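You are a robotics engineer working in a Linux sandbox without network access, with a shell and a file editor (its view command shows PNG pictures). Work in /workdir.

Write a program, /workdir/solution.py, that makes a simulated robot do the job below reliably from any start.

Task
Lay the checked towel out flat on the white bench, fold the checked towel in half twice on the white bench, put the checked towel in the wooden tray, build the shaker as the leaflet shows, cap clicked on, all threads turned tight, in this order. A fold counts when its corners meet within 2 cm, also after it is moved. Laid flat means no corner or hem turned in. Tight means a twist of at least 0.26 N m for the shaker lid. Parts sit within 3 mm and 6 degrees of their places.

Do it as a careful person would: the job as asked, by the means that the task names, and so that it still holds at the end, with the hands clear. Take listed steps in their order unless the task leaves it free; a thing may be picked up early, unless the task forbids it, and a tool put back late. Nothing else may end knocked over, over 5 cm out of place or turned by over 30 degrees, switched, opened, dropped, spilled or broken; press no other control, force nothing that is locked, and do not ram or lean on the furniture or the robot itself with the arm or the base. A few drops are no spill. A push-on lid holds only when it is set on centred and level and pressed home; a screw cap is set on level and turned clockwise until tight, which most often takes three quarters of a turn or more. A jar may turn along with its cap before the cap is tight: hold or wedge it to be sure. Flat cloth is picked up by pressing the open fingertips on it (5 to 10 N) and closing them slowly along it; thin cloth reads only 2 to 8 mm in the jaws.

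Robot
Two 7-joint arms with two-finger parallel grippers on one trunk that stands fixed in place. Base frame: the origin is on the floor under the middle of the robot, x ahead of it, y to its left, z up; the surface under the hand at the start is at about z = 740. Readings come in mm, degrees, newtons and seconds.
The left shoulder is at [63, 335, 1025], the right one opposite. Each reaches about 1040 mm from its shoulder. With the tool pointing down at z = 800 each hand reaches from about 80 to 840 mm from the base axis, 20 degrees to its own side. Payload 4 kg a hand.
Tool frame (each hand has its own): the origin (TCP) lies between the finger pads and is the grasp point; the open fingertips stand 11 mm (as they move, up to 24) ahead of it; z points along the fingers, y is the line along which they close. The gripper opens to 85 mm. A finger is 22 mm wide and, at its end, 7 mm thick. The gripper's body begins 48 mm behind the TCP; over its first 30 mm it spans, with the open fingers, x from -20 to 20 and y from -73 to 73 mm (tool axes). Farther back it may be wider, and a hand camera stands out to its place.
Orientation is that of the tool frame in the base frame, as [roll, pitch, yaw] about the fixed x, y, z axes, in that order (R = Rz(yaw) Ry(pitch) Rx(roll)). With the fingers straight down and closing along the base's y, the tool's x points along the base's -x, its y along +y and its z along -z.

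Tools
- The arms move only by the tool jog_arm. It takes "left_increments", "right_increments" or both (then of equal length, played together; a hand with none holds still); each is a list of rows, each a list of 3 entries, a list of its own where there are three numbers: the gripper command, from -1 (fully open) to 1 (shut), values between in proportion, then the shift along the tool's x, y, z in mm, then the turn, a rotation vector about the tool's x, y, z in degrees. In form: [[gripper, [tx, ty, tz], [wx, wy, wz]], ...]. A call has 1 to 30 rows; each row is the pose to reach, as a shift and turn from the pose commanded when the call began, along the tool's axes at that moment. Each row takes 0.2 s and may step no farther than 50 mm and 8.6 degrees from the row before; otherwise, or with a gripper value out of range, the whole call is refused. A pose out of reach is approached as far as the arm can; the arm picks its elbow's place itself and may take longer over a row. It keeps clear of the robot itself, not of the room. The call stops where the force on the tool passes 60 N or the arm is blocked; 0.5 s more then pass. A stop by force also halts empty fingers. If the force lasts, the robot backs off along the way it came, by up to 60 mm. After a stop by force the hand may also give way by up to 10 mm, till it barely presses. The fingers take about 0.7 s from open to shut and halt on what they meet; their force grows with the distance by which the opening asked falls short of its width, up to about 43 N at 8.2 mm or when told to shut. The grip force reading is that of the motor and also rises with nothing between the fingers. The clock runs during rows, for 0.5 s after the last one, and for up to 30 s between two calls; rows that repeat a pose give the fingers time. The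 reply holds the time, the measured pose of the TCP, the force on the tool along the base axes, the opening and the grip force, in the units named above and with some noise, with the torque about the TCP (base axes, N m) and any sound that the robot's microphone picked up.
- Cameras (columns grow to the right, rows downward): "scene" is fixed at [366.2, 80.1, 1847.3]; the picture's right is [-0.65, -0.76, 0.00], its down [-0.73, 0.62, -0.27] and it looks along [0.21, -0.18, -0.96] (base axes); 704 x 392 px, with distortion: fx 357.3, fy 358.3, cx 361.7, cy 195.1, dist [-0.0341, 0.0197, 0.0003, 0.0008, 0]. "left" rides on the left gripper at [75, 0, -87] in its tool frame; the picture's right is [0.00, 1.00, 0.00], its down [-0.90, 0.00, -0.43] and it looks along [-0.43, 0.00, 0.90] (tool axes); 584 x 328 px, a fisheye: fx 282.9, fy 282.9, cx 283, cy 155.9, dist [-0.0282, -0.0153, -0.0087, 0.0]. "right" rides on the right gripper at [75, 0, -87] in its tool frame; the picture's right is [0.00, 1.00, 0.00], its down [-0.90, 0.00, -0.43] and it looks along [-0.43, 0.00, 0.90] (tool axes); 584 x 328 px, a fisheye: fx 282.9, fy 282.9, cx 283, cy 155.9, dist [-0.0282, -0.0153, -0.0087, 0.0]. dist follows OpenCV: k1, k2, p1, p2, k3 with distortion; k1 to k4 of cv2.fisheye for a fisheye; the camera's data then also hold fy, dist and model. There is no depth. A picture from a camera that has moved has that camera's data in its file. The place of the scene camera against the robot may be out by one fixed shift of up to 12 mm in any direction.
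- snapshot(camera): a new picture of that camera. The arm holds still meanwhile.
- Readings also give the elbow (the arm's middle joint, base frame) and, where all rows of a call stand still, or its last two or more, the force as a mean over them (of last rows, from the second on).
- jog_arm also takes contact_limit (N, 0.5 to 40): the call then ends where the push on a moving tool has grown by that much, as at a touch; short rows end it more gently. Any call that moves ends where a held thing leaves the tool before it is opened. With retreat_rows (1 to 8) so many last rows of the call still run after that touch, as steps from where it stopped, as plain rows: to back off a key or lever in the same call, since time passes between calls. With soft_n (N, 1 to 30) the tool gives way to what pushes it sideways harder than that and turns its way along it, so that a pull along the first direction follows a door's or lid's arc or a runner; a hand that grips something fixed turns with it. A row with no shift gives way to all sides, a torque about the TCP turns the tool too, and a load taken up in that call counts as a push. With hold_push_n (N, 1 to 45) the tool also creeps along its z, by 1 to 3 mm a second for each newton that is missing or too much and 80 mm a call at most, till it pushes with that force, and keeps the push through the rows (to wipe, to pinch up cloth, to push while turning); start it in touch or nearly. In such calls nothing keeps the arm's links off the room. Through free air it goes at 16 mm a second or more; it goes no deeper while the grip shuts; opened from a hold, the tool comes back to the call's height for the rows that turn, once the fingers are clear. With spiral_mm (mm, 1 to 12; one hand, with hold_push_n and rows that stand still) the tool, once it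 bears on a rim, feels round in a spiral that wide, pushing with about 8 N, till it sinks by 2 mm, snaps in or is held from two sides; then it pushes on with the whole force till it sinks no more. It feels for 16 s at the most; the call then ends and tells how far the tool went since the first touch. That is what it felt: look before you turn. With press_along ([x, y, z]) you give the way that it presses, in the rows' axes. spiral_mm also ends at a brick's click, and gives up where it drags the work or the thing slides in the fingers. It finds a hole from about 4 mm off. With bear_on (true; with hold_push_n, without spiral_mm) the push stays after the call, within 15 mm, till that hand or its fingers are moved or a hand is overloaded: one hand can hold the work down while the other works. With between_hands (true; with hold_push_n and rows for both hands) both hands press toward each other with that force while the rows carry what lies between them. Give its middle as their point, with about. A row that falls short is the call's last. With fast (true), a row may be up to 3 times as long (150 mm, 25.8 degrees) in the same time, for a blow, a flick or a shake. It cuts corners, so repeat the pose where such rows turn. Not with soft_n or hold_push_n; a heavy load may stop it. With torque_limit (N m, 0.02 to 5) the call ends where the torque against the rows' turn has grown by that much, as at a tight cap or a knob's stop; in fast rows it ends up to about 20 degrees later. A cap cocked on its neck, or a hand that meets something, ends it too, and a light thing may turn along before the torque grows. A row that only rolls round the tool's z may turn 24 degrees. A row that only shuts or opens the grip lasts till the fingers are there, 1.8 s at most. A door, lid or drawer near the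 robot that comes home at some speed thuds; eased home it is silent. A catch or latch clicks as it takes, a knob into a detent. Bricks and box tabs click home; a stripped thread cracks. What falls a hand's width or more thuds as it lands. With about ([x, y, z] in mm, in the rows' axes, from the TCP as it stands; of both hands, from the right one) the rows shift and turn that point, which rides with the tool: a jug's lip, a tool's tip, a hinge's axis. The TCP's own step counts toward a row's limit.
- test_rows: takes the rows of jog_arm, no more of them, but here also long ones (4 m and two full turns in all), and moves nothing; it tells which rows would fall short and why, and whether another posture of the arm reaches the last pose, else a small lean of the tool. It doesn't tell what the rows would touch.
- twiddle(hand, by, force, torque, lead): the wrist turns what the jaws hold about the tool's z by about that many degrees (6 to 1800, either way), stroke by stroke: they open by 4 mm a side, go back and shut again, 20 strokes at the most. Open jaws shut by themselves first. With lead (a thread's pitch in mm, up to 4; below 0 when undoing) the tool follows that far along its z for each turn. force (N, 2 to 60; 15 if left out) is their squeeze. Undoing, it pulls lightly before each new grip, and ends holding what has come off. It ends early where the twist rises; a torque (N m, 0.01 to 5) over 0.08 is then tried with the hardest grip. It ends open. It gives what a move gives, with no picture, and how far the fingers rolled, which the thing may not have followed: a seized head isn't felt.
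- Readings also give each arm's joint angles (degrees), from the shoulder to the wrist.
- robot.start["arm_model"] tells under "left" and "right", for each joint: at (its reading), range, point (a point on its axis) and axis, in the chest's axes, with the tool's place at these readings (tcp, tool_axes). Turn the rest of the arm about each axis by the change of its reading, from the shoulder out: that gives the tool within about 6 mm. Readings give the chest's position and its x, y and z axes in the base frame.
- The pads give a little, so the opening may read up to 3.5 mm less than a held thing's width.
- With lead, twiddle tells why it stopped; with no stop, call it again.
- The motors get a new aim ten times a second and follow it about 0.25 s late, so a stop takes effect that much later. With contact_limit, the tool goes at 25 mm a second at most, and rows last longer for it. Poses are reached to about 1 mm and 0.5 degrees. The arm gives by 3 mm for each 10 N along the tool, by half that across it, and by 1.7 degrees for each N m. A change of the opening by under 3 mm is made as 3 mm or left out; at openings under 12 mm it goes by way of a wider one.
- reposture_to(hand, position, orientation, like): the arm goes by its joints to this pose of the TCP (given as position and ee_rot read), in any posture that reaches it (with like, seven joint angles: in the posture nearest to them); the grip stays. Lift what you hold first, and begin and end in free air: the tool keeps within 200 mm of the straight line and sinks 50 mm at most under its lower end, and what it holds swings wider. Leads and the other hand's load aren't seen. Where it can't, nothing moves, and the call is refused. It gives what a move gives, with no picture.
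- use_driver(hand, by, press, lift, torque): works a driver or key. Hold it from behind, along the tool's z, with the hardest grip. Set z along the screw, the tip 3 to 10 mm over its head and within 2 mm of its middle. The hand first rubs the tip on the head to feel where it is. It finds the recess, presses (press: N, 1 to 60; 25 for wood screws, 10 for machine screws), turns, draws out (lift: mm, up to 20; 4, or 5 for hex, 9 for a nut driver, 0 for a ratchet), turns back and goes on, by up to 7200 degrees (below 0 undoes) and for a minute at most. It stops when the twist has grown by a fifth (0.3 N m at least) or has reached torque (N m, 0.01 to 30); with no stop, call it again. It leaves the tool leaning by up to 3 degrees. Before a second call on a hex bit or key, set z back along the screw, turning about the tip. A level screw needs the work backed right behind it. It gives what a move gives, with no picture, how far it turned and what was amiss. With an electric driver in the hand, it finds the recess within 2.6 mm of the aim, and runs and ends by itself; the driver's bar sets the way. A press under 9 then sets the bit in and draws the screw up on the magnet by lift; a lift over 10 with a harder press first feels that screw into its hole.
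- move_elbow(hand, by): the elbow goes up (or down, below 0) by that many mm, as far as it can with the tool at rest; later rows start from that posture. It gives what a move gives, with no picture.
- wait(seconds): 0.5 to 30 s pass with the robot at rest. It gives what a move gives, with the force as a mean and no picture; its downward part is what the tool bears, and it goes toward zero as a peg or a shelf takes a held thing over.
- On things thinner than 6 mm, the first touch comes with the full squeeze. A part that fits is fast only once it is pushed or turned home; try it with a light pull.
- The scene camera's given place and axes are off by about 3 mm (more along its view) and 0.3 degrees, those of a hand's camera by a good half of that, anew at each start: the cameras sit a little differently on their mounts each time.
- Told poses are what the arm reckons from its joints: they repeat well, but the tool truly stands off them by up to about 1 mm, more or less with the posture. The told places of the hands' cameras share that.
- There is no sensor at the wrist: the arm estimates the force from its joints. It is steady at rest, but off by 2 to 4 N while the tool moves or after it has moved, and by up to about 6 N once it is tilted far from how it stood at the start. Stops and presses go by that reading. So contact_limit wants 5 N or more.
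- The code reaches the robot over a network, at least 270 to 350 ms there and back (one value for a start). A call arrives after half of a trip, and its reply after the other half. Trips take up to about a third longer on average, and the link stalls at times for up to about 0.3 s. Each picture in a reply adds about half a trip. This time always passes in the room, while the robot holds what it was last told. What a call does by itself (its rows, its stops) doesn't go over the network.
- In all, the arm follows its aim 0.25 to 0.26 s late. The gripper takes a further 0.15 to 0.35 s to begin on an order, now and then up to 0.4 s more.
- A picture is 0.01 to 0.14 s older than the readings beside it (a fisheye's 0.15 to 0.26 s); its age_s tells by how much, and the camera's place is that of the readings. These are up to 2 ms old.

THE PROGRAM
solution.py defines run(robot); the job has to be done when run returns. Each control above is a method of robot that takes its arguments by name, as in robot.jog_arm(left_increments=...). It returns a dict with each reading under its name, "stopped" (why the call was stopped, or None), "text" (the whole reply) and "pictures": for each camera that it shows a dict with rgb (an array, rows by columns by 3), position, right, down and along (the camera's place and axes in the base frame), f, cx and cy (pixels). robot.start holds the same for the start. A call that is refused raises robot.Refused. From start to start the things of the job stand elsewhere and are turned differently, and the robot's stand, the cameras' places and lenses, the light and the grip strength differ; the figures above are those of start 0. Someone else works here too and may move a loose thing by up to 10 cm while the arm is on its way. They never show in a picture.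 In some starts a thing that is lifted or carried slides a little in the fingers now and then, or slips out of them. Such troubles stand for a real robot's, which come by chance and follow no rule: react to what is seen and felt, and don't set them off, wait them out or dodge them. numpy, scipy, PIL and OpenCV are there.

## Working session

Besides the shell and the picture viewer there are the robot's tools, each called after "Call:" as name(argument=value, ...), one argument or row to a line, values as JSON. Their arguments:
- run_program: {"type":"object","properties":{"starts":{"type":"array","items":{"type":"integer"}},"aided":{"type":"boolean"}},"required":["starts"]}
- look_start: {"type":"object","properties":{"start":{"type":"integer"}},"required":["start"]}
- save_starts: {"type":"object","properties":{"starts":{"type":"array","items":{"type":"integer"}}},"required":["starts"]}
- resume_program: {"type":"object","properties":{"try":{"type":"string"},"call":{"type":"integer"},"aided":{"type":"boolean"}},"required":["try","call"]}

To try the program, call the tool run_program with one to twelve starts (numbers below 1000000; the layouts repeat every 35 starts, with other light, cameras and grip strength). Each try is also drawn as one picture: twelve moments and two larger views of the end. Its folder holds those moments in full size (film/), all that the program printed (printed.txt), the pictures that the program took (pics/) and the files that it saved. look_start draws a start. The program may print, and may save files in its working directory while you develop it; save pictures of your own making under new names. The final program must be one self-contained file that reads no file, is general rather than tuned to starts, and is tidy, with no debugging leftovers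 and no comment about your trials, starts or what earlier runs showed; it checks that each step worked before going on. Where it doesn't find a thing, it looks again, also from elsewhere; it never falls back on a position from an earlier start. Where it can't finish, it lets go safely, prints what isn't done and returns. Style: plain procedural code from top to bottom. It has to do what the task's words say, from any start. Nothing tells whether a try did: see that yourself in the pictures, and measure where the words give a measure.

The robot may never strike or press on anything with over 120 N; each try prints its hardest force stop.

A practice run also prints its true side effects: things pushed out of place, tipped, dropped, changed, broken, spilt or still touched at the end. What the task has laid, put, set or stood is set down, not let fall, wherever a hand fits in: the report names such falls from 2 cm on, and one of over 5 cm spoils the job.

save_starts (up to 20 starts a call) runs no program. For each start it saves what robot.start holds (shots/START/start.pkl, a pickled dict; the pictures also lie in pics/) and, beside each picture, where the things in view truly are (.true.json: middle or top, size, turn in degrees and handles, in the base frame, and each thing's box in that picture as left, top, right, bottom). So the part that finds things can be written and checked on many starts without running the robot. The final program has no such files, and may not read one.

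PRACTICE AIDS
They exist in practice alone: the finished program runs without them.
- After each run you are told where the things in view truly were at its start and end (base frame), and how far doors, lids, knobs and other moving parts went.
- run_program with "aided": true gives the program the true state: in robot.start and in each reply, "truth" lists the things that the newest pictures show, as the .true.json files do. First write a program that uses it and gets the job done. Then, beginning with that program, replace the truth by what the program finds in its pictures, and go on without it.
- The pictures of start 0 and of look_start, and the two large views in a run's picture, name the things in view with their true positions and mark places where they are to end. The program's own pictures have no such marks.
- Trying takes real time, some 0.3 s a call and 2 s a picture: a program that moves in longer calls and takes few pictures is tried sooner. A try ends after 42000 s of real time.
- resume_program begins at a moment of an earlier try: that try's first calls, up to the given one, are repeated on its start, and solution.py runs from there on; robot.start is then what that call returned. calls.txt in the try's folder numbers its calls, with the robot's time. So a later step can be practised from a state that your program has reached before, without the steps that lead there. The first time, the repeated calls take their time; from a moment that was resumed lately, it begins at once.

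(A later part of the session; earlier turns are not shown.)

View /tmp/v.png

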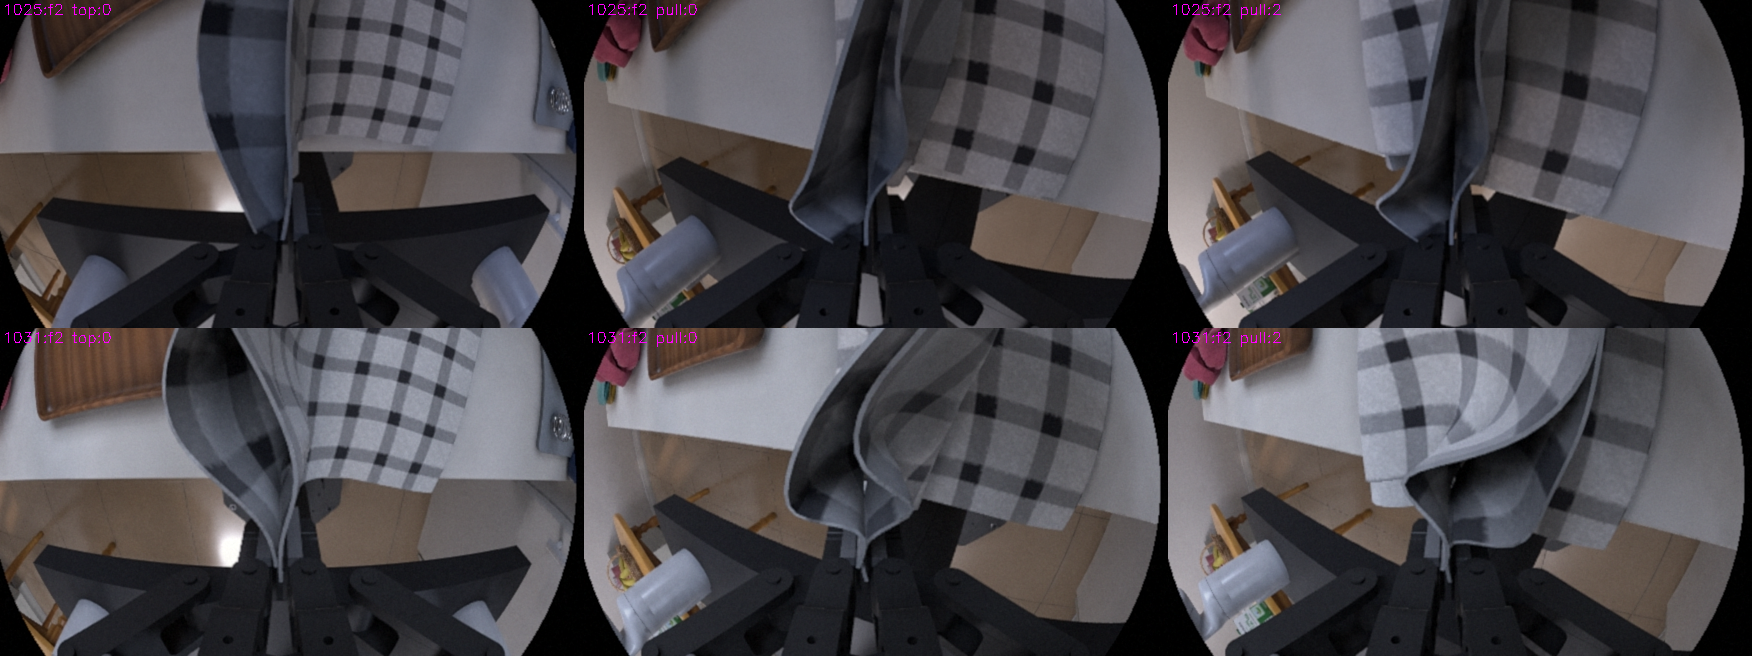

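```bash
cd /workdir; sed -n '/STEP shaker/,$p' runs/039_start1033/log.txt | grep -E ">>|!!|AT cap|snap" | grep -vE "seen (ball|str|ring|lid)" | awk '/AT cap/{if($0==p)next;p=$0}{print}' | tail -62 | cut -c1-150
```

```text
179 snap right 85.0 close strainer
    >> close strainer [ 560.9 -276.2] 1.4
    >> touch strainer 0 True 749.8
    >> got strainer 9.1
    >> seat strainer 869.4 [0.6 0.2]
186 snap right 9.1 seat strainer
190 snap right 85.0 bias
    >> bias [1.9 1.4] 1.3
193 snap right 85.0 close ring
    >> close ring [ 581.4 -388.9] 2.9
    >> touch ring 30 True 747.5
    >> got ring 59.5
    >> hooked [-2.0, -1.3, 1.2]
    >> seat ring 863.7 [ 0.2 -0.8]
202 snap right 59.5 seat ring
207 snap right 85.0 close lid
    >> close lid [ 447.6 -408.5] 2.0
    >> touch lid 0 True 747.7
    >> got lid 62.3
217 snap right 85.0 close lid
    >> close lid [ 688.7 -140.4] 1.9
    >> touch lid 0 True 739.9
    >> got lid 59.1
    >> hooked [-0.8, -1.2, 1.6]
    >> seat lid 881.8 [-0.2  0.1]
225 snap right 59.1 seat lid
    !! fingers rolled: 703.0
    !! strokes: 7
227 snap right 73.5 screwed
232 snap right 85.0 close cap
    >> close cap [ 643.  -277.9] 1.9
    >> touch cap 0 True 747.7
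    >> got cap 26.9
    >> SLIPPED cap
240 snap right 85.0 close cap
   AT cap [663.0, -217.0, 753.0] 88 -18.0 [736.0, 771.0]
    >> close cap [ 662.1 -216.2] 1.8
    >> touch cap 0 True 747.7
    >> got cap 19.9
248 snap right 85.0 close cap
   AT cap [664.0, -218.0, 753.0] 88 -7.0 [736.0, 771.0]
    >> close cap [ 663.2 -216.4] 1.6
    >> touch cap 0 True 747.6
    >> got cap 19.9
256 snap right 85.0 close cap
    >> close cap [ 663.3 -217.1] 1.6
    >> touch cap 0 True 747.6
    >> got cap 19.9
264 snap right 85.0 close cap
    >> close cap [ 663.1 -216.9] 1.7
    >> touch cap 0 True 747.7
    >> got cap 19.9
272 snap right 85.0 close cap
    >> close cap [ 663.  -217.3] 1.7
    >> touch cap 0 True 748.0
    >> got cap 20.3
280 snap right 85.0 close cap
   AT cap [664.0, -219.0, 753.0] 88 -7.0 [736.0, 771.0]
    >> close cap [ 663.4 -218.3] 1.7
    >> touch cap 0 True 747.8
    >> got cap 20.3
    !! EXC Traceback (most recent call last):
```

```bash
cd /workdir; wc -l src/*.py; cat build.py; ls; cat ed.py
```

```text
  240 src/a_motion.py
  347 src/b_eyes.py
  566 src/c_towel.py
  520 src/d_shaker.py
    4 src/variants.py
  141 src/z_dev.py
 1818 total
import sys,re
src=''.join(open('/workdir/src/'+f).read() for f in('a_motion.py','b_eyes.py','c_towel.py','d_shaker.py'))
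if sys.argv[1]=='dev':
    src+=open('/workdir/src/z_dev.py').read()+'\n\n'+open('/workdir/which.py').readline()+open('/workdir/src/variants.py').read()
else:
    src=''.join(l for l in src.splitlines(True) if not l.rstrip().endswith('#dev'))
open(sys.argv[2] if len(sys.argv)>2 else '/workdir/solution.py','w').write(src)
base.py
build.py
c2.py
c3.py
c4.py
cloth.py
ds.py
ed.py
elb.py
eyes.py
eyes2.py
final_035.py
ld.py
lg.sh
lg2.sh
lib0.py
mkwhich.py
mock.py
mock2.py
mont.py
old_solution_029.py
ov.py
ov2.py
pics
pv.py
runs
see.py
sh.py
shl.sh
shots
sm.py
sm2.py
sm3.py
solution.py
src
start0
t1.py
t10.py
t11.py
t12.py
t13.py
t14.py
t15.py
t16.py
t17.py
t18.py
t19.py
t2.py
t20.py
t21.py
t3.py
t4.py
t5.py
t6.py
t7.py
t8.py
t9.py
tc.py
vt.py
vt1.py
vt2.py
vt3.py
vt4.py
vt5.py
vt6.py
which.py
def sub(f,a,b):
    s=open(f).read(); assert s.count(a)>=1,(f,a[:60]); open(f,'w').write(s.replace(a,b,1))
def between(f,a,b,new):
    s=open(f).read(); i=s.index(a); j=s.index(b,i); open(f,'w').write(s[:i]+new+s[j:])
A='/workdir/src/a_motion.py';C='/workdir/src/c_towel.py';B='/workdir/src/b_eyes.py';D='/workdir/src/d_shaker.py';Z='/workdir/src/z_dev.py'
```

```bash
cd /workdir; cat src/a_motion.py
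```

```text
"""Lays the towel flat, folds it twice, puts it in the tray and builds the shaker. Units: mm, degrees, newtons."""
import math
import re

import cv2
import numpy as np
from scipy.optimize import least_squares, minimize
from scipy.spatial.transform import Rotation

TOP = 740.0
UP = np.array([0.0, 0.0, 1.0])
HANDS = ("left", "right")
SHOULDER = {"left": np.array([63.0, 335.0, 1025.0]), "right": np.array([63.0, -335.0, 1025.0])}
UPRIGHT = (0, 0, 0)

now = {}    # the robot, its last reply, what it has heard, and the opening last asked of each hand
aim = {}    # the yaw and tilt with which each hand carries the cloth
scene = {}  # what the cameras have found


class Trouble(Exception):
    """A step has not worked."""


# ---------------------------------------------------------------- geometry

def unit(v):
    return np.array(v, float) / np.linalg.norm(v)


def heading(angle):
    return np.array([math.cos(math.radians(angle)), math.sin(math.radians(angle)), 0.0])


def bearing(v):
    return math.degrees(math.atan2(v[1], v[0]))


def left_of(v):
    return np.array([-v[1], v[0]])


def turn(vector):
    return Rotation.from_rotvec(np.asarray(vector, float), degrees=True).as_matrix()


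def turn_vector(r):
    return Rotation.from_matrix(r).as_rotvec(degrees=True)


def down(yaw):
    """Fingers straight down, with the hand's camera on the side that yaw points to."""
    return turn(UP * yaw) @ np.diag([1.0, -1.0, -1.0])


def yaw_across(direction, near):
    """The yaw nearest to near at which the fingers close along this direction."""
    return (bearing(direction) - near) % 180 - 90 + near


def tip_reach(opening):
    """How far the fingertips stand ahead of the TCP."""
    return math.sqrt(57 ** 2 - (opening / 2 - 5.5) ** 2) - 33


def wrist_span(hand, p, r):
    return np.linalg.norm(p - 309.5 * r[:, 2] - SHOULDER[hand])


def lean(hand, p, yaw, tilt=UPRIGHT, nearest=290):
    """Fingers down and tilted as asked, leant further where the wrist would be too far from the shoulder or too near."""
    axis, r, angle = heading(bearing(p - SHOULDER[hand]) - 90), turn(tilt) @ down(yaw), 0.0
    while wrist_span(hand, p, turn(axis * angle) @ r) > 720 and angle < 75:
        angle += 0.5
    while wrist_span(hand, p, turn(axis * angle) @ r) < nearest and angle > -45:
        angle -= 0.5
    return turn(axis * angle) @ r


def by_tips(hand, tips, yaw, tilt=UPRIGHT, opening=0):
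    """The pose that has the point between the fingertips at tips."""
    r = lean(hand, tips + 24 * UP, yaw, tilt)
    return tips - tip_reach(opening) * r[:, 2], r, opening


def by_finger(point, r, opening, side):
    """The pose that has the tip of one finger at this point; the other lies to this side along the tool's y."""
    return point - r[:, 2] * tip_reach(opening) + side * r[:, 1] * opening / 2, r, opening


def level_tilt(hand, tips, yaw):
    """The least tilt with which the hand reaches this place while its two fingertips stay level."""
    tilts = [heading(yaw + 90) * angle for angle in sorted(range(-15, 16), key=abs)]
    return next((tilt for tilt in tilts if wrist_span(hand, tips + 24 * UP, turn(tilt) @ down(yaw)) < 719), UPRIGHT)


def rolled(hand, tips, roll, least_pitch=0):
    """Fingers closing sideways and pointing to the left by roll."""
    for pitch in np.arange(least_pitch, 30.5, 0.5):
        tilt = turn([roll, 0, 0]) @ turn([0, pitch, 0])
        r = tilt @ down(0)
        if wrist_span(hand, tips - 24 * r[:, 2], r) >= 262:
            break
    return lean(hand, tips + 24 * UP, 0, turn_vector(tilt), 240)


def line(p0, r0, p, r, opening, step=45, count=1):
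    """The poses along a straight way, in at least count rows."""
    w = turn_vector(r @ r0.T)
    count = max(count, math.ceil(np.linalg.norm(p - p0) / step), math.ceil(np.linalg.norm(w) / 7.5))
    return [(p0 + (p - p0) * k / count, turn(w * k / count) @ r0, opening) for k in range(1, count + 1)]


def jaws_first(path):
    """The fingers follow an order later than the arm does, so they get theirs two rows early."""
    return [(p, r, later[2]) for (p, r, _), later in zip(path, path[2:] + path[-1:] * 2)]


def tool_pose(hand, angles):
    model = now["robot"].start["arm_model"][hand]
    r, p = np.eye(3), np.array(now["robot"].start["chest position"], float)
    for axis, point, at, angle in zip(model["axis"], model["point"], model["at"], angles):
        step = turn(unit(axis) * (angle - at))
        p, r = p + r @ (point - step @ point), r @ step
    return r @ model["tcp"] + p, r @ np.array(model["tool_axes"]).T


def upright_posture(hand, p, r):
    """Joint angles for this pose with the elbow up."""
    model = now["robot"].start["arm_model"][hand]
    limits = np.array(model["range"])

    def miss(angles):
        position, orientation = tool_pose(hand, angles)
        return np.r_[position - p, 5 * turn_vector(orientation @ r.T), 0.05 * angles[2]]
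    best = None
    for roll in (0, 110, -110):
        first = [bearing(p - SHOULDER[hand]) * model["axis"][0][2], 25, 0, 85, 0, 70, roll]
        fit = least_squares(miss, first, bounds=(limits[:, 0] + 3, limits[:, 1] - 3), max_nfev=40)
        if best is None or fit.cost < best.cost - 0.1:
            best = fit
        if best.cost < 0.05:
            break
    return best.x


# ---------------------------------------------------------------- readings and motion

def pos(hand):
    return np.array(now["reply"][hand + "_position"], float)


def rot(hand):
    return Rotation.from_euler("xyz", now["reply"][hand + "_ee_rot"], degrees=True).as_matrix()


def tip(hand, opening=0):
    return pos(hand) + tip_reach(opening) * rot(hand)[:, 2]


def gap(hand):
    return now["reply"][hand + "_finger_gap"]


def here(hand, opening, shift=(0, 0, 0)):
    return pos(hand) + shift, rot(hand), opening


def call(control, **arguments):
    """Runs one of the robot's controls, and gives the reason why it stopped, or an empty text."""
    now["reply"] = reply = getattr(now["robot"], control)(**arguments)
    log_reply(control, arguments, reply)  #dev
    now["heard"] += "".join(re.findall(r"heard:.*", reply["text"]))
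    stopped = reply["stopped"] or ""
    if "blocked" in stopped or "passed its limit" in stopped:
        raise Trouble("an arm met something on its way")
    return stopped


def rows_to(hand, path):
    p0, r0 = pos(hand), rot(hand)
    return [[float(np.clip(1 - opening / 42.5, -1, 1)), (r0.T @ (p - p0)).tolist(), turn_vector(r0.T @ r).tolist()]
            for p, r, opening in path]


def play(paths, **options):
    """Takes one hand or both through lists of (position, orientation, opening). Gives the reason for a stop."""
    fine = {hand: [here(hand, 0)] for hand in paths}
    for poses in zip(*paths.values()):
        count = max(len(line(*fine[hand][-1][:2], *pose, 48)) for hand, pose in zip(paths, poses))
        for hand, pose in zip(paths, poses):
            fine[hand] += line(*fine[hand][-1][:2], *pose, 48, count)
    stopped = call("jog_arm", **{hand + "_increments": rows_to(hand, path[1:31]) for hand, path in fine.items()}, **options)
    now.update({hand: path[:31][-1][2] for hand, path in fine.items()})
    done = int(re.search(r"row (\d+)|$", stopped)[1] or 30)
    still_held = "left the tool" in stopped and all(gap(hand) > 0.4 for hand in paths)
    rest = {hand: path[done + 1:] for hand, path in fine.items() if path[done + 1:]}
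    if stopped and not still_held:
        return stopped
    return play(rest, **options) if rest else ""


def move(hand, p, r=None, opening=None, step=45, **options):
    r, opening = rot(hand) if r is None else r, now[hand] if opening is None else opening
    return play({hand: line(pos(hand), rot(hand), np.array(p, float), r, opening, step)}, **options)


def glide(goals):
    """Straight ways for one hand or both, ending together."""
    play({hand: [goal] for hand, goal in goals.items()})


def swing(hand, p, r):
    """Goes to a pose by the joints, and ends with the elbow up."""
    p = np.array(p, float)
    try:
        call("reposture_to", hand=hand, position=p.tolist(), like=upright_posture(hand, p, r).tolist(),
             orientation=Rotation.from_matrix(r).as_euler("xyz", degrees=True).tolist())
    except now["robot"].Refused:
        log("    >> REFUSED swing", hand, p.round())  #dev
        move(hand, p, r)


def jaws(hand, opening):
    play({hand: [here(hand, opening)]})


def sink(hand, z, limit=6):
    """Goes gently down to this height. Tells whether it touched something on the way."""
    return "changed by" in move(hand, np.r_[pos(hand)[:2], z], step=2.5, contact_limit=limit)


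def bear(paths, newtons, **options):
    """Presses with this force over and above what the hands read in free air."""
    idle = np.mean([now["reply"][hand + "_force"][2] for hand in paths])
    return play(paths, hold_push_n=float(np.clip(newtons + idle, max(4, newtons - 3), min(45, newtons + 8))), **options)


def downward(hand):
    return (-rot(hand)[2]).tolist()
```

```bash
cd /workdir; cat src/b_eyes.py
```

```text
# ---------------------------------------------------------------- pictures

PITCH = 39.0  # of the towel's checks


def bent(pic, angle):
    """Distance from the picture's centre, in focal lengths, of a ray at this angle to the camera's axis."""
    k = pic["dist"]
    return angle * (1 + k[0] * angle ** 2 + k[1] * angle ** 4 + k[2] * angle ** 6 + k[3] * angle ** 8)


def project(pic, points):
    d = np.asarray(points, float) - pic["position"]
    x, y, z = d @ np.array(pic["right"]), d @ np.array(pic["down"]), d @ np.array(pic["along"])
    r = np.hypot(x, y) + 1e-9
    scale = bent(pic, np.minimum(np.arctan2(r, z), 1.3)) / r
    return np.stack([pic["cx"] + pic["f"] * scale * x, pic["cy"] + pic["fy"] * scale * y], -1)


def prepared(pic, opening):
    """A hand camera's picture with the bench scaled to white, and with the pixels that the fingers leave free."""
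    rgb = pic["rgb"].astype(np.float32)
    middle = rgb[:190, 70:-70].reshape(-1, 3)
    low, high = np.percentile(middle.min(1), (55, 92))
    white = np.median(middle[(middle.min(1) >= low) & (middle.min(1) <= high)], 0)
    y, x = np.indices(rgb.shape[:2])
    x, y = (x - pic["cx"]) / pic["f"], (y - pic["cy"]) / pic["fy"]
    angles = np.linspace(0, 1.3, 100)
    angle = np.interp(np.hypot(x, y), bent(pic, angles), angles)
    z = np.hypot(x, y) / np.tan(angle + 1e-9) + 1e-9
    back = np.maximum(0.90 * y + 0.43 * z, 1e-6)
    ahead = 64 * (0.90 * z - 0.43 * y) / back - 87
    aside = abs(x) / back
    finger = (86 * aside > opening / 2 - 4) & ((64 * aside < opening / 2 + 14) | (ahead < -14))
    hidden = (ahead < -38) | (ahead < tip_reach(opening) + 3) & finger
    return dict(pic, rgb=rgb / white, free=~hidden & (angle < 0.98))


def snap(hand):
    reply = now["robot"].snapshot(camera=hand)
    log_snap(hand, reply)  #dev
    return prepared(reply["pictures"][hand], gap(hand))


def sample(pic, points, image=None):
    """The picture's values at a grid of points; nan where it does not show them."""
    uv = project(pic, points).astype(np.float32)
    image = (pic["rgb"] if image is None else image).astype(np.float32)
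    image[~pic["free"]] = math.nan
    return cv2.remap(image, uv[..., 0], uv[..., 1], cv2.INTER_LINEAR, borderValue=(math.nan,) * 3)


def grid(centre, half, z, step):
    a = np.arange(-half, half + step / 2, step)
    x, y = np.meshgrid(centre[0] + a, centre[1] + a, indexing="ij")
    return np.stack([x, y, np.full_like(x, z)], -1)


def disc(mm, step=2.0):
    n = int(mm / step) | 1
    return cv2.getStructuringElement(cv2.MORPH_ELLIPSE, (n, n))


def ramp(v, low, high):
    return np.clip((v - low) / (high - low), 0, 1).astype(np.float32)


def hue(pic, name):
    """How much each pixel has the colour of a thing, from 0 to 1."""
    rgb = cv2.GaussianBlur(pic["rgb"], (0, 0), 0.7)
    r, g, b = np.moveaxis(rgb / (rgb.sum(-1, keepdims=True) + 0.15), -1, 0)
    if name == "cap":
        return ramp(g - b, 0.06, 0.2) * ramp(g - r, 0.0, 0.04)
    if name == "ring":
        return cv2.morphologyEx(ramp(r - b, 0.08, 0.3) * ramp(r - g, 0.04, 0.14), cv2.MORPH_TOPHAT, disc(44))
    if name == "lid":
        return ramp(b - r, 0.08, 0.2) * ramp(b - g, 0.04, 0.1)
    if name == "bottle":
        return ramp(np.minimum(g, b) - r, 0.02, 0.06) * ramp(g - b, -0.07, -0.04)
    if name == "tray":
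        return ramp(r - b, 0.08, 0.16) * ramp(g - b, 0.0, 0.03)
    plain = 1 - ramp(np.ptp(rgb, axis=-1) / (rgb.mean(-1) + 0.1), 0.25, 0.45)
    if name == "strainer":
        return np.log(rgb.mean(-1) + 0.1) * plain
    grey = np.log(rgb.mean(-1) + 0.1)
    return np.minimum(abs(grey - cv2.medianBlur(grey, 5)) + abs(grey - cv2.GaussianBlur(grey, (0, 0), 2)) / 2, 0.15) * cv2.erode(plain, disc(14)) / 0.15


def band(inner, outer, step, reach):
    r = np.linalg.norm(grid((0, 0), reach, 0, step), axis=-1)
    k = ramp(r, inner - step / 2, inner + step / 2) ** (inner > 0) * (1 - ramp(r, outer - step / 2, outer + step / 2))
    return k / k.sum()


LOOKS = {"ball": (19, (9, 18), (23, 28), 0.2), "strainer": (22, (20, 25), (8, 17), 0.45), "ring": (6, (26, 30), (14, 23), 0.3),
         "lid": (14, (0, 29), (33, 39), 0.5), "cap": (10, (0, 13), (16, 21), 0.5)}


def spot(pic, name, centre, half, foot=TOP + 4, allowed=None):
    """The best match of a small part in a picture: its place and how clear it is (1 is the least that counts)."""
    height, inside, outside, least = LOOKS[name]
    points = grid(centre, half + 42, foot + height, 1.5)
    like = sample(pic, points, hue(pic, name))
    seen = np.isfinite(like).astype(np.float32)
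    plus, minus = band(*inside, 1.5, 42), band(*outside, 1.5, 42)
    mean = lambda image, kernel: cv2.filter2D(image, -1, kernel, borderType=cv2.BORDER_CONSTANT)
    like = np.nan_to_num(like)
    score = mean(like, plus) / (mean(seen, plus) + 1e-6) - mean(like, minus) / (mean(seen, minus) + 1e-6)
    good = (mean(seen, plus) > 0.9) & (mean(seen, minus) > 0.7) & (np.linalg.norm(points[..., :2] - centre[:2], axis=-1) < half)
    if allowed:
        good &= allowed(points)
    score = np.where(good, score, 0)
    i, j = np.unravel_index(score.argmax(), score.shape)
    near = np.linalg.norm(points - points[i, j], axis=-1) < 7
    weight = np.maximum(score[near] - 0.85 * score[i, j], 0) + 1e-9
    return weight @ points[near][:, :2] / weight.sum(), score[i, j] / least


def loop_heading(pic, centre, z):
    """The direction in which the ring's loop stands out."""
    turns = np.arange(0, 360, 5)
    like = sample(pic, np.array([[np.r_[centre, z] + r * heading(a) for r in range(36, 56, 2)] for a in turns]), hue(pic, "ring"))
    return bearing(np.nansum(like, 1) @ np.array([heading(a) for a in turns]))


def bottle_axis(tilt, az):
    return heading(az) * math.sin(math.radians(tilt)) + UP * math.cos(math.radians(tilt))


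def bottle_middle(x, y, tilt):
    return np.array([x, y, TOP + 2 + 75 * math.cos(math.radians(tilt)) + 29 * math.sin(math.radians(tilt))])


def bottle_misfit(views, x, y, tilt, az):
    """How badly the outline of a bottle in this pose matches the teal in the pictures: -1 is a perfect match."""
    axis, side = bottle_axis(tilt, az), heading(az + 90)
    angles = np.linspace(0, 2 * math.pi, 24, endpoint=False)[:, None]
    circle = np.cos(angles) * side + np.sin(angles) * np.cross(axis, side)
    shell = bottle_middle(x, y, tilt) + np.vstack([r * circle + along * axis for along, r in ((-75, 29), (50, 29), (75, 26.5))])
    gain = total = 0
    for pic, like in views:
        outline = np.zeros(like.shape, np.uint8)
        cv2.fillConvexPoly(outline, cv2.convexHull(np.int32(project(pic, shell) * 16)), 255, cv2.LINE_AA, 4)
        outline = outline * pic["free"] / np.float32(255)
        gain += np.sum(outline * (2 * like - 1))
        total += like.sum()
    return -gain / max(total, 1)


def bottle_pose(pics, centre, half, allowed):
    """Fits a cylinder to the teal: its middle, its tilt and the heading of its mouth."""
    points = grid(centre, half, TOP + 30, 3.0)
    views, blobs = [], []
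    for pic in pics:
        like = hue(pic, "bottle") * pic["free"]
        blob = cv2.morphologyEx(np.uint8(like > 0.5), cv2.MORPH_CLOSE, disc(30))
        count, labels = cv2.connectedComponents(cv2.morphologyEx(blob, cv2.MORPH_OPEN, disc(30)))
        found = [(sample(pic, points, labels == k) > 0.5) & allowed(points) for k in range(1, count)]
        if found and max(map(np.sum, found)) > 150:
            k = np.argmax(list(map(np.sum, found)))
            contours = cv2.findContours(np.uint8(labels == k + 1), cv2.RETR_EXTERNAL, cv2.CHAIN_APPROX_SIMPLE)[0]
            body = cv2.drawContours(np.zeros_like(blob), contours, -1, 1, -1)
            views.append((pic, np.maximum(like * cv2.dilate(body, disc(14)), cv2.erode(body, disc(10)))))
            blobs.append((pic["position"][:2], points[found[k]][:, :2]))
    if not views:
        return None
    eye, blob = max(blobs, key=lambda b: len(b[1]))
    c = blob.mean(0)
    az = bearing(np.linalg.svd(blob - c, full_matrices=False)[2][0])

    def fit(pose, start, steps):
        f = minimize(lambda v: bottle_misfit(views, *pose(v)), start, method="Nelder-Mead",
                     options=dict(initial_simplex=np.vstack([start, start + np.diag(steps)]), xatol=0.3, fatol=1e-3, maxfev=170))
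        return f.fun, pose(f.x)
    fits = [fit(lambda v: (*v, 0, 0), c + (eye - c) * 0.2, (12, 12))]
    if fits[0][0] > -0.88:
        fits += [fit(lambda v: (*v[:2], np.clip(v[2], 50, 90), v[3]), np.r_[c, 80, a], (15, 15, -20, 12)) for a in (az, az + 180)]
    misfit, (x, y, tilt, az) = min(fits)
    middle = bottle_middle(x, y, tilt)
    if tilt > 78:
        ends = np.array([[middle + 20 * UP + heading(az) * way * k for k in range(52, 66)] for way in (1, -1)])
        shade = np.nanmean([np.nanmean(sample(pic, ends), (1, 2)) for pic, _ in views], 0)
        tilt, az = 90, az + 180 * (shade[0] < shade[1])
    return (middle, tilt, (az + 180) % 360 - 180) if misfit < -0.5 else None


def dark_checks(pic, z):
    """Where the dark squares of the towel's pattern lie."""
    points = grid(np.array(pic["position"]) + 60 * np.array(pic["along"]), 330, z, 2.0)
    grey = sample(pic, points).mean(-1)
    seen = np.isfinite(grey)
    grey = cv2.GaussianBlur(np.where(seen, grey, 0.9), (0, 0), 1.3)
    lows = (grey <= cv2.erode(grey, np.ones((9, 9)))) & (cv2.erode(np.uint8(seen), np.ones((7, 7))) > 0)
    lows[:12] = lows[-12:] = lows[:, :12] = lows[:, -12:] = False
    angles = np.arange(24) * math.pi / 12
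    found = []
    for i, j in np.argwhere(lows):
        ring = grey[np.round(i + 8 * np.cos(angles)).astype(int), np.round(j + 8 * np.sin(angles)).astype(int)]
        if grey[i, j] < 0.52 * np.median(ring) and np.percentile(ring, 20) > 1.45 * grey[i, j]:
            weight = np.maximum(0.6 * grey[i, j] + 0.4 * np.percentile(ring, 20) - grey[i - 4:i + 5, j - 4:j + 5], 0)
            found.append(np.tensordot(weight, points[i - 4:i + 5, j - 4:j + 5, :2]) / weight.sum())
    return found


def lattice(pics, z):
    """The largest patch of dark squares in rows and columns: {(row, column): place}, rows counted from the far one, columns from the right."""
    dots = []
    for pic in pics:
        for p in dark_checks(pic, z):
            twin = [k for k, q in enumerate(dots) if np.linalg.norm(p - q) < 14]
            if twin:
                dots[twin[0]] = (dots[twin[0]] + p) / 2
            else:
                dots.append(p)
    dots = np.array(dots).reshape(-1, 2)
    best, tried = {}, set()
    for seed in range(len(dots)):
        d = dots - dots[seed]
        d = d[abs(np.linalg.norm(d, axis=1) - PITCH) < 5]
        if seed in tried or len(d) != 4:
            continue
        axes = np.array([d[d[:, 0].argmax()], d[d[:, 1].argmax()]])
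        if abs(np.linalg.det(axes)) < 0.85 * PITCH ** 2 or axes[0, 0] < 0.85 * PITCH:
            continue
        cells, used, todo = {(0, 0): dots[seed]}, {seed}, [(0, 0)]
        for i, j in todo:
            for step in ((1, 0), (-1, 0), (0, 1), (0, -1)):
                cell = (i + step[0], j + step[1])
                miss = np.linalg.norm(dots - cells[i, j] - step @ axes, axis=1)
                k = miss.argmin()
                if cell not in cells and k not in used and miss[k] < 11:
                    cells[cell] = dots[k]
                    used.add(k)
                    todo.append(cell)
        tried |= used
        best = max(best, cells, key=len)
    if len(best) < 12:
        return {}
    index = np.array(list(best))
    right = max(range(index[:, 1].min(), index[:, 1].max()), key=lambda j: ((index[:, 1] >= j) & (index[:, 1] < j + 8)).sum() + 2 * (index[:, 1] == j).sum())
    far = max((i for i in index[:, 0] if (index[:, 0] == i).sum() >= 5), default=index[:, 0].max())
    return {(far - i, j - right): p for (i, j), p in best.items() if i <= far and 0 <= j - right < 8}


def check_at(cells, row, column):
    """The place of a square, reckoned from the nearest ones seen, and the towel's two directions there."""
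    index, places = np.array(list(cells), float), np.array(list(cells.values()))
    away = abs(index - [row, column]) @ [1, 1.5]
    weight = 1 / (1 + away[:, None] ** 2 / 9)
    axes = np.linalg.lstsq(np.c_[index, np.ones(len(index))] * weight, places * weight, rcond=None)[0][:2]
    k = away.argmin()
    return places[k] + ([row, column] - index[k]) @ axes, -unit(axes[0]), unit(axes[1])


def towel_outline(pics, centre, half):
    """Points of the bench that the towel covers."""
    points = grid(centre, half, TOP + 3, 2.0)
    dots = np.array([p for pic in pics for p in dark_checks(pic, TOP + 3)]).reshape(-1, 2)
    apart = np.linalg.norm(dots[:, None] - dots, axis=-1)
    dots = dots[(abs(apart - PITCH) < 6).sum(1) >= 2]
    cover = np.zeros(points.shape[:2], np.uint8)
    for i, j in np.int32((dots - points[0, 0, :2]) / 2):
        cv2.circle(cover, (j, i), 15, 1, -1)
    count, labels, stats, _ = cv2.connectedComponentsWithStats(cover)
    if count < 2 or stats[1:, 4].max() < 5000:
        return None
    return points[labels == 1 + stats[1:, 4].argmax()][:, :2]


def line_strength(pics, origin, angle, xs, ys):
    """For lines across the bench at these distances from origin: the share of each that shows an edge."""
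    x, y = np.meshgrid(xs, ys, indexing="ij")
    points = np.r_[origin, TOP] + x[..., None] * heading(angle) + y[..., None] * heading(angle + 90)
    shares = []
    for pic in pics:
        shade = cv2.GaussianBlur(np.log(sample(pic, points) + 0.1), (3, 5), 0)
        step = abs(np.gradient(shade, axis=0)).max(-1) / (xs[1] - xs[0])
        seen = np.isfinite(step)
        shares.append((np.where(seen, np.tanh(step / 0.03), 0).sum(1), seen.sum(1)))
    return sum(s[0] for s in shares) / np.maximum(sum(s[1] for s in shares), len(ys) / 2)


def front_edge(pics, y, near, far):
    """The x of the bench's front edge, between near and far: the last clear edge that runs right across."""
    found = []
    for pic in pics:
        xs = np.arange(near, far, 1.0)
        share = line_strength([pic], (0, y), 0, xs, np.arange(-130, 131, 3.0))
        if share.max() > 0.6:
            k = np.flatnonzero(share > 0.85 * share.max())[-1]
            weight = np.maximum(share - 0.7 * share.max(), 0) * (abs(xs - xs[k]) < 9)
            found.append(weight @ xs / weight.sum())
    return np.mean(found) if found and np.ptp(found) < 12 else None


def leaflet_foot(pics, y, near, far):
    """The first long edge behind the work: a function that gives its x at any y."""
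    xs = np.arange(near, far, 2.0)
    turns = np.arange(-24, 25, 1.5)
    share = np.array([line_strength(pics, (0, y) + heading(0)[:2] * near, a, xs - near, np.arange(-150, 151, 5.0)) for a in turns])
    if share.max() < 0.33:
        return lambda at: far + 0 * at
    best = share.max(1).argmax()
    x = xs[np.flatnonzero(share[best] > 0.5 * share.max())[0]]
    a = math.radians(turns[best])
    return lambda at: near + (x - near) / math.cos(a) - math.tan(a) * (at - y)


def tray_pose(pics, centre, edge):
    """The middle of the tray and the heading of its long side."""
    points = grid(centre, 360, TOP + 20, 4.0)
    likes = np.array([sample(pic, points, hue(pic, "tray")) for pic in pics])
    seen = np.isfinite(likes) & (points[..., 0] > edge + 15)
    like = np.where(seen, 2 * likes - 1, 0).sum(0) / np.maximum(seen.sum(0), 1)
    plate = grid((0, 0), 200, 0, 4.0)
    best = (0,)
    for angle in np.arange(-45, 45, 1.5):
        out = np.maximum(abs(plate @ heading(angle)) - 145, abs(plate @ heading(angle + 90)) - 110)
        kernel = np.clip(-out / 2, -1, 1) * (out < 16) * np.where(out < -16, 0.3, 1)
        score = cv2.filter2D(np.float32(like), -1, np.float32(kernel / abs(kernel).sum()), borderType=cv2.BORDER_CONSTANT)
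        i, j = np.unravel_index(score.argmax(), score.shape)
        best = max(best, (score[i, j], angle, i, j))
    return (points[best[2:]][:2], best[1]) if best[0] > 0.3 else None


def hem_reach(pics, cells):
    """How far the stripes run on beyond the far row of squares, column by column."""
    reach = []
    for column in range(8):
        p, u, w = check_at(cells, 0, column)
        points = np.array([[np.r_[p + u * k + w * s, TOP + 3] for s in range(-16, 17, 2)] for k in range(10, 46, 2)])
        pic = max(pics, key=lambda q: (np.isfinite(sample(q, points)).sum(), -np.linalg.norm(q["position"][:2] - p)))
        grey = sample(pic, points).mean(-1)
        sides = grey[:, -3:].mean(1) if column < 7 else grey[:, :3].mean(1)
        ended = grey[:, 5:12].min(1) > 0.8 * np.minimum(sides, grey[:, :3].mean(1))
        reach.append(8 + 2 * np.argmax(np.r_[ended, True]))
    return np.array(reach)


def end_check(pic, guess, along, across, slack=6):
    """The square near guess that lies farthest along and across."""
    dots = [p for p in dark_checks(pic, TOP + 4) if np.linalg.norm(p - guess) < 125]
    paired = [p for p in dots if np.linalg.norm(p - guess) < 75
              and any(abs(np.linalg.norm(p - q) - PITCH) < slack and (p - q) @ along > 30 for q in dots)]
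    return max(paired, key=lambda p: p @ (along + across), default=None)
```

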